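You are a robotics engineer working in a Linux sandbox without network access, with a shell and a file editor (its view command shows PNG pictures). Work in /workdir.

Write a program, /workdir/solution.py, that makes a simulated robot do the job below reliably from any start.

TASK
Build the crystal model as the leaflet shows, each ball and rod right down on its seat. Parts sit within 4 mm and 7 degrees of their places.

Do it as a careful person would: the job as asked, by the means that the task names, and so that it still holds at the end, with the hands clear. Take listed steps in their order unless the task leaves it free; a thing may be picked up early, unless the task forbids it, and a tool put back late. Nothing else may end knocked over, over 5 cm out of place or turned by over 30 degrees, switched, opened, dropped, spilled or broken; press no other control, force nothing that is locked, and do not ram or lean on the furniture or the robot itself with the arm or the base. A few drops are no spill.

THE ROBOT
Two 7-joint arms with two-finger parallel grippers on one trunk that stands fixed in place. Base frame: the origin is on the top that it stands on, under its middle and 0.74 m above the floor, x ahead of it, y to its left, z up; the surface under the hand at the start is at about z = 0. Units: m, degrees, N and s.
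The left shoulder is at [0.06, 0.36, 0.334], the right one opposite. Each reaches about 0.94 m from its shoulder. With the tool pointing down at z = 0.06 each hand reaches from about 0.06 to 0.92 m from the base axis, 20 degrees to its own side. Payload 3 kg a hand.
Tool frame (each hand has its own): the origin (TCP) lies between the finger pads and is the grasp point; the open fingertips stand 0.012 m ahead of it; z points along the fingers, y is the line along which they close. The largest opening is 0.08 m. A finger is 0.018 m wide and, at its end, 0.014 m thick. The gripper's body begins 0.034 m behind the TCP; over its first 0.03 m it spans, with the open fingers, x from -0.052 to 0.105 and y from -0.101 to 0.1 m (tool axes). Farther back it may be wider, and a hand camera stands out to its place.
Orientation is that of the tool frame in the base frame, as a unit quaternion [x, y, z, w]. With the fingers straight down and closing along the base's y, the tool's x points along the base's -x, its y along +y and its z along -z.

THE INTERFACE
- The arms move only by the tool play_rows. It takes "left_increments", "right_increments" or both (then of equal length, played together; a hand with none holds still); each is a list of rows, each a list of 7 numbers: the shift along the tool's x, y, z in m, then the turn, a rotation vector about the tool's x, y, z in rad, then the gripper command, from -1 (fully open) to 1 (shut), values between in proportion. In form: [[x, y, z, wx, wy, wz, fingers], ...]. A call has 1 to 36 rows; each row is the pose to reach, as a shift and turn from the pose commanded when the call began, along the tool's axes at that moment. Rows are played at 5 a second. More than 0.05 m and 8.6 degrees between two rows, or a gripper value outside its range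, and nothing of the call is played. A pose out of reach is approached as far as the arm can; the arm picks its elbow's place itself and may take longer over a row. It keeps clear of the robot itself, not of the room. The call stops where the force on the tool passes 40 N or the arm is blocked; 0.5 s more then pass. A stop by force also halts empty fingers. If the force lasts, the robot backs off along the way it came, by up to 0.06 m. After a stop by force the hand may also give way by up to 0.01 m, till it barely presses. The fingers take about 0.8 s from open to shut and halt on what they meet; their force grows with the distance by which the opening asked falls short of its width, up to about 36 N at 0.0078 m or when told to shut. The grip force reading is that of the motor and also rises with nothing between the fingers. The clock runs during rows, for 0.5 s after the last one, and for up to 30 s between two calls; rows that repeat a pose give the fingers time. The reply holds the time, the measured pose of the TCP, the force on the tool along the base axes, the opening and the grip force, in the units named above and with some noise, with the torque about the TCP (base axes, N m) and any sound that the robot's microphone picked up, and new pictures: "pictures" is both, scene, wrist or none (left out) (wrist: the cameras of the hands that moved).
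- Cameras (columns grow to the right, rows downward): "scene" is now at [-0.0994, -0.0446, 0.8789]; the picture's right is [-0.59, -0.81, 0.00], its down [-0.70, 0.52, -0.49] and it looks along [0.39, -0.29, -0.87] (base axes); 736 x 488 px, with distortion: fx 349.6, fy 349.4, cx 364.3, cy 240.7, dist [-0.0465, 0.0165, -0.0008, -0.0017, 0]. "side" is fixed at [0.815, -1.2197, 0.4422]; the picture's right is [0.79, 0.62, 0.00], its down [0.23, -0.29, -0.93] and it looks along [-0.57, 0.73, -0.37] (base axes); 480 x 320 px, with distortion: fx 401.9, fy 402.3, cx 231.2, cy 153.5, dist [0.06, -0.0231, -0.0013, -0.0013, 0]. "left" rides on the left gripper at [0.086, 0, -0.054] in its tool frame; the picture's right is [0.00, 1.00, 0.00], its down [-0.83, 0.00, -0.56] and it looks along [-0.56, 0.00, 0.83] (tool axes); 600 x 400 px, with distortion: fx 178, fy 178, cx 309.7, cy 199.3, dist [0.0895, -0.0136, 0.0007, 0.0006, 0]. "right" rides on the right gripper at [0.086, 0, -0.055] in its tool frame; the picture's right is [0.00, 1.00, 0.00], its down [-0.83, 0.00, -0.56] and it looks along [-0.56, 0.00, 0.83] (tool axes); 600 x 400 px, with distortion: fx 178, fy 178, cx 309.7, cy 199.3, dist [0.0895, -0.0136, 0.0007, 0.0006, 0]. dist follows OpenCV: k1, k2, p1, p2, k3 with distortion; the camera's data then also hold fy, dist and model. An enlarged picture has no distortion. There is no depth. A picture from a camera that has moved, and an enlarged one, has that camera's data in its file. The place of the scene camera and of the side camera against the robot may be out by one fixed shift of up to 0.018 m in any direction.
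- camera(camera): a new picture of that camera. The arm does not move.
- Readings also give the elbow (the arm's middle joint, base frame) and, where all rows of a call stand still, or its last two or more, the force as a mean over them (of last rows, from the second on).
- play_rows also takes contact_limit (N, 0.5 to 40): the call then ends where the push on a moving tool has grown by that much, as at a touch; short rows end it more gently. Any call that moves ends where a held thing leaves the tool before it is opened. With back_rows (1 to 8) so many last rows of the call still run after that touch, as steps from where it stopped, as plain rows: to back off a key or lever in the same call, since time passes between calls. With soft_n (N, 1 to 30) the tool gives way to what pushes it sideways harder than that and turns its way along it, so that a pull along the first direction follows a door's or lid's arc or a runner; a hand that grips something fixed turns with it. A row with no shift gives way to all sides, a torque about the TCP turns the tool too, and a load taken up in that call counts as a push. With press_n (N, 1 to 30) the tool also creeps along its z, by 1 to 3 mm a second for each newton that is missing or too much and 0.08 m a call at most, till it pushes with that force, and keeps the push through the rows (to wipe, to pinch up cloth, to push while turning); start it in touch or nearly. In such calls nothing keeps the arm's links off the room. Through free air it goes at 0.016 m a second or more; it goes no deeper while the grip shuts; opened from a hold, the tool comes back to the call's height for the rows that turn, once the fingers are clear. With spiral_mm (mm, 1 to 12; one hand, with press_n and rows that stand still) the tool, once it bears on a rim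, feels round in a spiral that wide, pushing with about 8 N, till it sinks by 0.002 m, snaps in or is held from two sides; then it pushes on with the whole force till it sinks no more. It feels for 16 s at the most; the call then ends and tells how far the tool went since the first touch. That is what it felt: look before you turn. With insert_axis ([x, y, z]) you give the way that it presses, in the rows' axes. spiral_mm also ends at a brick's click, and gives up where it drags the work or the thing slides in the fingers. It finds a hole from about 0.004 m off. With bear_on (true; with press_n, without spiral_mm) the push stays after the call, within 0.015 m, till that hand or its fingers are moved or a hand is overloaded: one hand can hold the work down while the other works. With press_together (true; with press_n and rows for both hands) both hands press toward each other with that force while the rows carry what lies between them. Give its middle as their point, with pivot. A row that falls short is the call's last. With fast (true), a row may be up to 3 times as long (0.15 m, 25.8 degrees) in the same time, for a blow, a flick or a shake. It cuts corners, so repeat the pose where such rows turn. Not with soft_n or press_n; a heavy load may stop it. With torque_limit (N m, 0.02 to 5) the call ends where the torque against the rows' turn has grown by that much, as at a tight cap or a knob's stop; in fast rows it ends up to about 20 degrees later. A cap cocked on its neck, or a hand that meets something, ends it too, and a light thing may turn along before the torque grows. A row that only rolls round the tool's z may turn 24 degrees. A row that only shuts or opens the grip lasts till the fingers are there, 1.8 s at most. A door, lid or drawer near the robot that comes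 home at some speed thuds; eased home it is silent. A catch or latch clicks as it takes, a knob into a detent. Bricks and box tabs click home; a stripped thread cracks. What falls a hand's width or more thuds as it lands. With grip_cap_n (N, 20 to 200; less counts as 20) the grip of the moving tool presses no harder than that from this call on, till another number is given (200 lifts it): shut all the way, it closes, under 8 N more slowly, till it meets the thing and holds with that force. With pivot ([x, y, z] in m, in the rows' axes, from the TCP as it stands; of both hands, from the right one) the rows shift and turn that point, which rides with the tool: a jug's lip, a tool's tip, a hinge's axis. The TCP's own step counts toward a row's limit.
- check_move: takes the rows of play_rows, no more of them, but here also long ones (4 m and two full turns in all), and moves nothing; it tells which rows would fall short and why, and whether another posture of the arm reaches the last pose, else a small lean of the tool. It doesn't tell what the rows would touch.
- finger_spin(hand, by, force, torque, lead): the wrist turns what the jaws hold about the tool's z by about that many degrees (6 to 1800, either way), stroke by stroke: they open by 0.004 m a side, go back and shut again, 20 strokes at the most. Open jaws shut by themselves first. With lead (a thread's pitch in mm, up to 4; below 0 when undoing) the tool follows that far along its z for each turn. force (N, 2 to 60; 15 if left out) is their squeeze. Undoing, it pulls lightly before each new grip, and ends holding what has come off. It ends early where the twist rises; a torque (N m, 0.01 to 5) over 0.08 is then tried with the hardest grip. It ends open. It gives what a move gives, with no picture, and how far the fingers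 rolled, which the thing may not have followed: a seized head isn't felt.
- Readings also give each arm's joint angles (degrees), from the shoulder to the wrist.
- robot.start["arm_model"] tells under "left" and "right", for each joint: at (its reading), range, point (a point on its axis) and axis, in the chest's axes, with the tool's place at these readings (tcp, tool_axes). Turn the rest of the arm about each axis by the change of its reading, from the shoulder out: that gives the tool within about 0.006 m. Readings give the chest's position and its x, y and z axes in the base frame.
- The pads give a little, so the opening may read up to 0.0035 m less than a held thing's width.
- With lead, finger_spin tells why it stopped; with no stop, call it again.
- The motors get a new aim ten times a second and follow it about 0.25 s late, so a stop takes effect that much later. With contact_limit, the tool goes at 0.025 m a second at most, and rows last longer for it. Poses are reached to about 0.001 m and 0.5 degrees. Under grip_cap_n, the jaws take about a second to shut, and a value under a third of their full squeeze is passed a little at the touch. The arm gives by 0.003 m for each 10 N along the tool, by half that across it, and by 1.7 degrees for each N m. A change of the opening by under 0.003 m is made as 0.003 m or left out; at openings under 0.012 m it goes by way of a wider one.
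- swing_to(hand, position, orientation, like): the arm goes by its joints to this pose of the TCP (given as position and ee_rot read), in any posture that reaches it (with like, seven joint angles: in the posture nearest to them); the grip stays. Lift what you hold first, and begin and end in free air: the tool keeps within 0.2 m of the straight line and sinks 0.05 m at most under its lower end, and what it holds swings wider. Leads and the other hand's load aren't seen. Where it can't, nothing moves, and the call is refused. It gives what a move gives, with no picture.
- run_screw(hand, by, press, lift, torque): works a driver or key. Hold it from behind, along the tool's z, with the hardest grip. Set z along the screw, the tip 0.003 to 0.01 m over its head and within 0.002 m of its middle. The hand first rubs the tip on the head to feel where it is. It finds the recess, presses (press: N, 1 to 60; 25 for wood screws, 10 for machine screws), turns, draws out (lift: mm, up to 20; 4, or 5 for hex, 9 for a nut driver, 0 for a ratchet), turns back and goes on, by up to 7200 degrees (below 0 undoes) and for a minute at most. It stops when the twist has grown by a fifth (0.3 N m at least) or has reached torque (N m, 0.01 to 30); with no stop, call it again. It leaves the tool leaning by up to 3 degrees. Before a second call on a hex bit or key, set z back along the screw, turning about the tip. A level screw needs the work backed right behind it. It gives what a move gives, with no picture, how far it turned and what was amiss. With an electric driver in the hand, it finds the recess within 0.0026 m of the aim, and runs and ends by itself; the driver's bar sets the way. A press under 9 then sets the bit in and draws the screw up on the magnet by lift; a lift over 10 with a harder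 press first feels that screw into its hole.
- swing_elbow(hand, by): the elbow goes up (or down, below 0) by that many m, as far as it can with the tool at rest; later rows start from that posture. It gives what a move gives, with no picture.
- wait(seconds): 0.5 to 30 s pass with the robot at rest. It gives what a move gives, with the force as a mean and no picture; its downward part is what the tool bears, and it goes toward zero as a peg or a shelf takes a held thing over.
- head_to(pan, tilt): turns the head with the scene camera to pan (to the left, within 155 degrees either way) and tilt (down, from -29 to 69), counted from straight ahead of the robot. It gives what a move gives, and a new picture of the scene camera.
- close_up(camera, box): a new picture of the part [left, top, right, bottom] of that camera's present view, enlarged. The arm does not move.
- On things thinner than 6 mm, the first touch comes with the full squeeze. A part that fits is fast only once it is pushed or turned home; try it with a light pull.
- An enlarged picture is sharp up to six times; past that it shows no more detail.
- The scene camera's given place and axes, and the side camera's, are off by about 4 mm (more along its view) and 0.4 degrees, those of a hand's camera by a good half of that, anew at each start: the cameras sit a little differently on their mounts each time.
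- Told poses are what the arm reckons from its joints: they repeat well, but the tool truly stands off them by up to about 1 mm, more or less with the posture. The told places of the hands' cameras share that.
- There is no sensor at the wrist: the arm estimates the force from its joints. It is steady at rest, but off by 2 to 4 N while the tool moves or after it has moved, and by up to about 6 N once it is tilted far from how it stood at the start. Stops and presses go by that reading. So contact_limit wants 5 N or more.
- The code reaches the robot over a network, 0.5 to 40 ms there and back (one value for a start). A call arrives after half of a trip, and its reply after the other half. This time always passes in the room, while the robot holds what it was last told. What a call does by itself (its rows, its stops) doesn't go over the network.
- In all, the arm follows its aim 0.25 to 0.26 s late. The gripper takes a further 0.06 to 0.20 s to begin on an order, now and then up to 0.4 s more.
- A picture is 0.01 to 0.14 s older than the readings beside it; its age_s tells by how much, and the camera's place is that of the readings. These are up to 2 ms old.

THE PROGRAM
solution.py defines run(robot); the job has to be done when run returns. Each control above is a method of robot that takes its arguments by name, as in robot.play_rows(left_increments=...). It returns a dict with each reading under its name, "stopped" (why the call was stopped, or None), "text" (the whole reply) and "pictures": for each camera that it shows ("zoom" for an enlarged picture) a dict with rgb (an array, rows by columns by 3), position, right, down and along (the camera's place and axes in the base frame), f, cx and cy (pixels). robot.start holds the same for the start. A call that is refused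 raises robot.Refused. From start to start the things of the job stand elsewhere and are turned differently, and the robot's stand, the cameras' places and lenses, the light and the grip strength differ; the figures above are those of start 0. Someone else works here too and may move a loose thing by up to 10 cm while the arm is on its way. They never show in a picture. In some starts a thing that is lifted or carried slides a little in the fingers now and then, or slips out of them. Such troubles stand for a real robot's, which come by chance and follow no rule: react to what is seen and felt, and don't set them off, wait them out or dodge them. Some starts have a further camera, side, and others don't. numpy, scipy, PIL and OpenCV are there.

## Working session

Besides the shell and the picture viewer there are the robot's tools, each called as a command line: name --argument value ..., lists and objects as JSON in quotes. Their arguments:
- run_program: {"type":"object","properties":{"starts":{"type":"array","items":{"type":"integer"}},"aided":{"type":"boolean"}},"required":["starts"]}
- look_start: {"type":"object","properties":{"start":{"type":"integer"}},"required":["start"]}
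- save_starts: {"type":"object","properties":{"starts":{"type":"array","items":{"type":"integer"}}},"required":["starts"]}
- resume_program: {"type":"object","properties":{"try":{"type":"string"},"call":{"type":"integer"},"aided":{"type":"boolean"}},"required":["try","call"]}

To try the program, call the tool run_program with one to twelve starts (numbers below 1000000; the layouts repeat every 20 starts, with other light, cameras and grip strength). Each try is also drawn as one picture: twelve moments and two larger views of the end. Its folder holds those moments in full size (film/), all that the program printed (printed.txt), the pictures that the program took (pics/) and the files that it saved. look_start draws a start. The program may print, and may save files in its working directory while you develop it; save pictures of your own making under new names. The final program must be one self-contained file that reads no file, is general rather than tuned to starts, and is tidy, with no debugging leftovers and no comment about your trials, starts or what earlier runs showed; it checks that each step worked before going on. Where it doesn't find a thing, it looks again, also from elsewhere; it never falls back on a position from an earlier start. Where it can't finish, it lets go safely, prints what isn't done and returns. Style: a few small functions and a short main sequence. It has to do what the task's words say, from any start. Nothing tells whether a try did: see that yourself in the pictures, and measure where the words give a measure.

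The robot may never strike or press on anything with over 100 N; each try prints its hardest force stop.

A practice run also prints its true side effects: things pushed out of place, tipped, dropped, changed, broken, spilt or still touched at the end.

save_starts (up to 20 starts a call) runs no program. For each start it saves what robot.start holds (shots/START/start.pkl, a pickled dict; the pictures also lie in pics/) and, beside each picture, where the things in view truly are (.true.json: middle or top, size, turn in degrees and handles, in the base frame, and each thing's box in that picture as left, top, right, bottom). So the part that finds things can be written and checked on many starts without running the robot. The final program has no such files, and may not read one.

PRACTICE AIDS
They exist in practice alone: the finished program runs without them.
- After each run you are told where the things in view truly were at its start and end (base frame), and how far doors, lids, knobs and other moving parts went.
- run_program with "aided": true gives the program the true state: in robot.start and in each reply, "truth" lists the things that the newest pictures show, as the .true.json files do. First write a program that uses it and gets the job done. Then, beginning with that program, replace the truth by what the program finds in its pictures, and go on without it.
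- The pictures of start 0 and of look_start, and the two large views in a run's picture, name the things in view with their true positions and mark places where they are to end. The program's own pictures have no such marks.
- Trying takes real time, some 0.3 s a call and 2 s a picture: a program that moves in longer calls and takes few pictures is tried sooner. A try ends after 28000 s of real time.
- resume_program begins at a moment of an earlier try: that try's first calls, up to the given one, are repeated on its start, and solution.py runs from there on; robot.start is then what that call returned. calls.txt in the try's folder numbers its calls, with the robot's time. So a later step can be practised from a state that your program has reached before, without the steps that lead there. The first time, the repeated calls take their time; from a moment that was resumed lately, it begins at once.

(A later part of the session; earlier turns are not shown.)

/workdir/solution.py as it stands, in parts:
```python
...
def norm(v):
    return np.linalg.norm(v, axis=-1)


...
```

View /workdir/runs/032_start142/film.png

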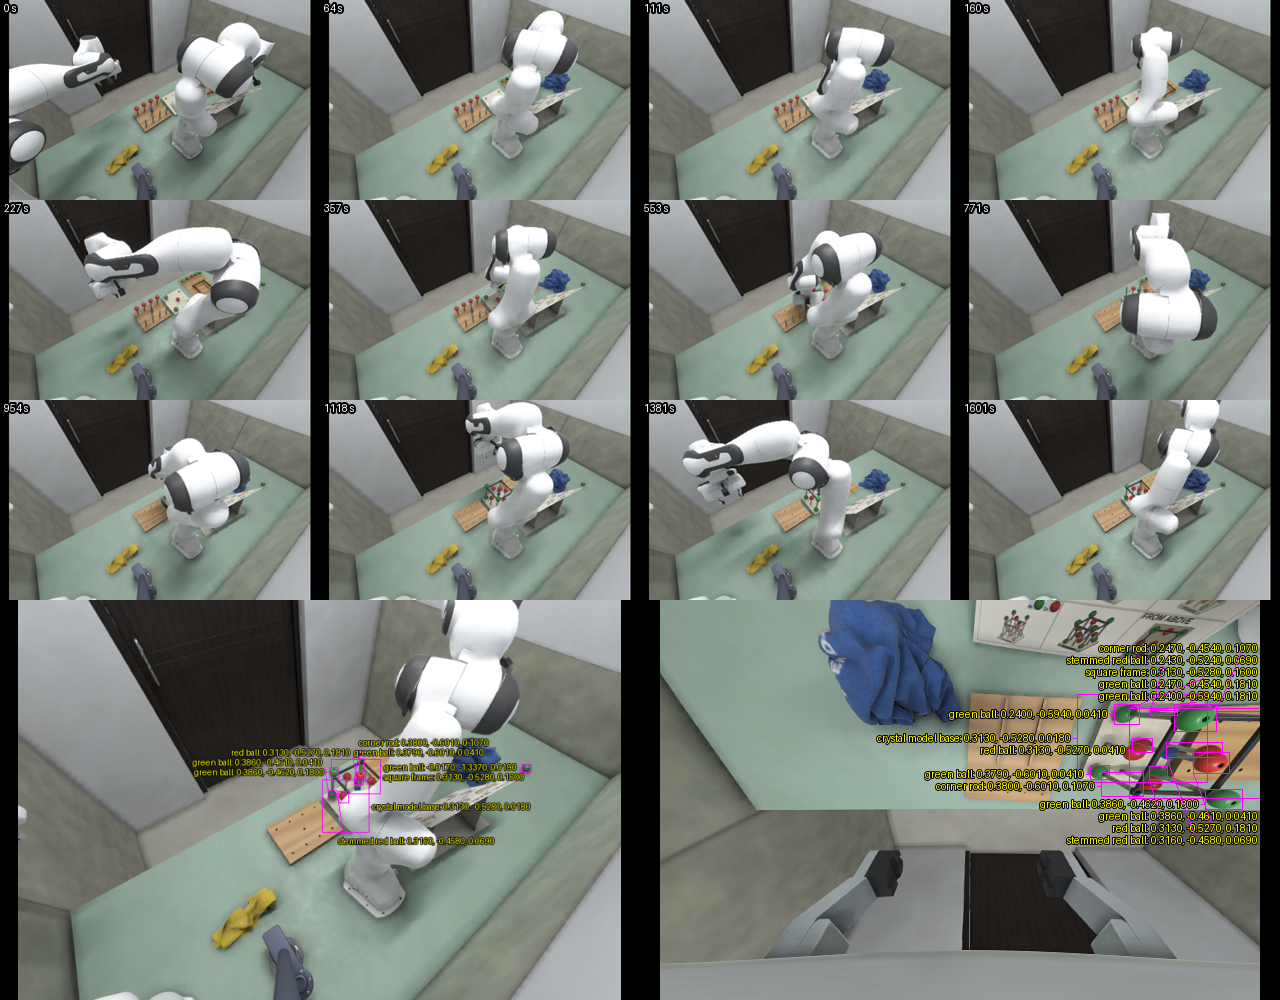

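View /workdir/runs/032_start139/film.png

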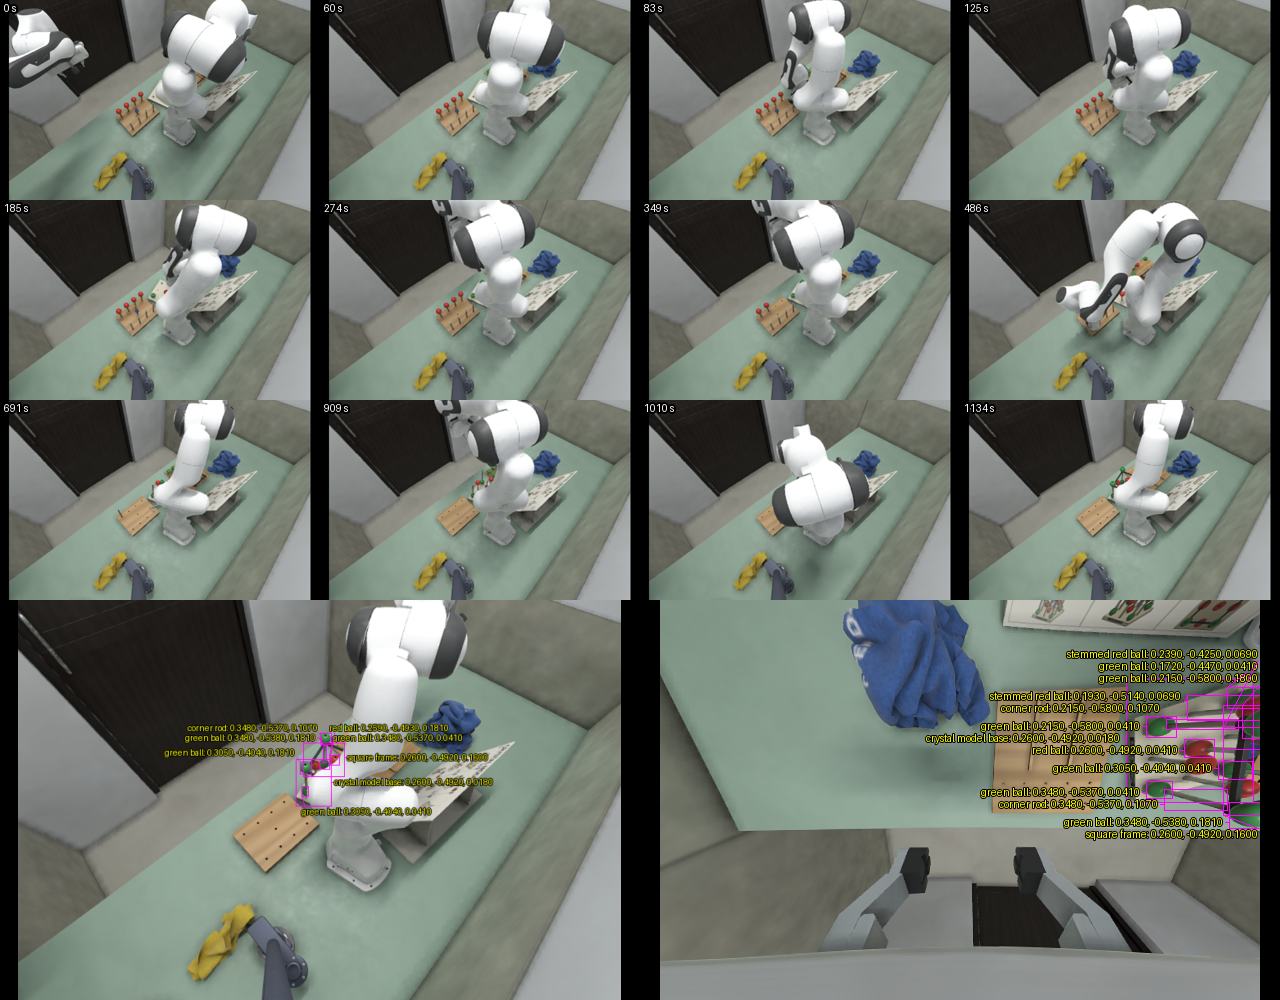

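```bash
cd /workdir; cmp solution.py runs/032_start144/solution.py && cmp solution.py tmp/final_v10.py && echo "same file as was run"; grep -c -E "open\(|pickle|truth|wrapper" solution.py; tail -n 28 solution.py; python3 -c "
import numpy as np; print('ball to right shoulder', np.linalg.norm(np.array([-0.017,-1.337,0.019])-[0.06,-0.36,0.334]).round(3))"; grep -h -c slipped runs/032_start*/printed.txt | tr '\n' ' '
```

```text
same file as was run
0
            if arm.reaches(way):
                arm.follow(way)
                break


def run(robot):
    bench, trouble = Bench(Arm(robot)), None
    make_room(bench.arm)
    for attempt in range(30):
        try:
            if not isinstance(trouble, Misgrip):
                survey(bench, attempt)
            if not bench.next_seats():
                print('Not done: a stemmed ball leans in its hole.' if bench.flawed else 'The model is built.')
                return
            trouble = None
            build(bench)
        except Trouble as error:
            print(f'Trying again: {error}.')
            trouble, bench.failures = error, bench.failures + 1
            back_off(bench.arm)
        if bench.failures > 7:
            break
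    if bench.arm.load:
        with suppress(Trouble):
            set_down(bench)
        back_off(bench.arm)
    print('Not on its seat:', ', '.join(seat.kind for step in LEAFLET for seat in step if seat not in bench.built))
ball to right shoulder 1.029
1 1 1 0 1 1 0 1 0 1 1 1 
```

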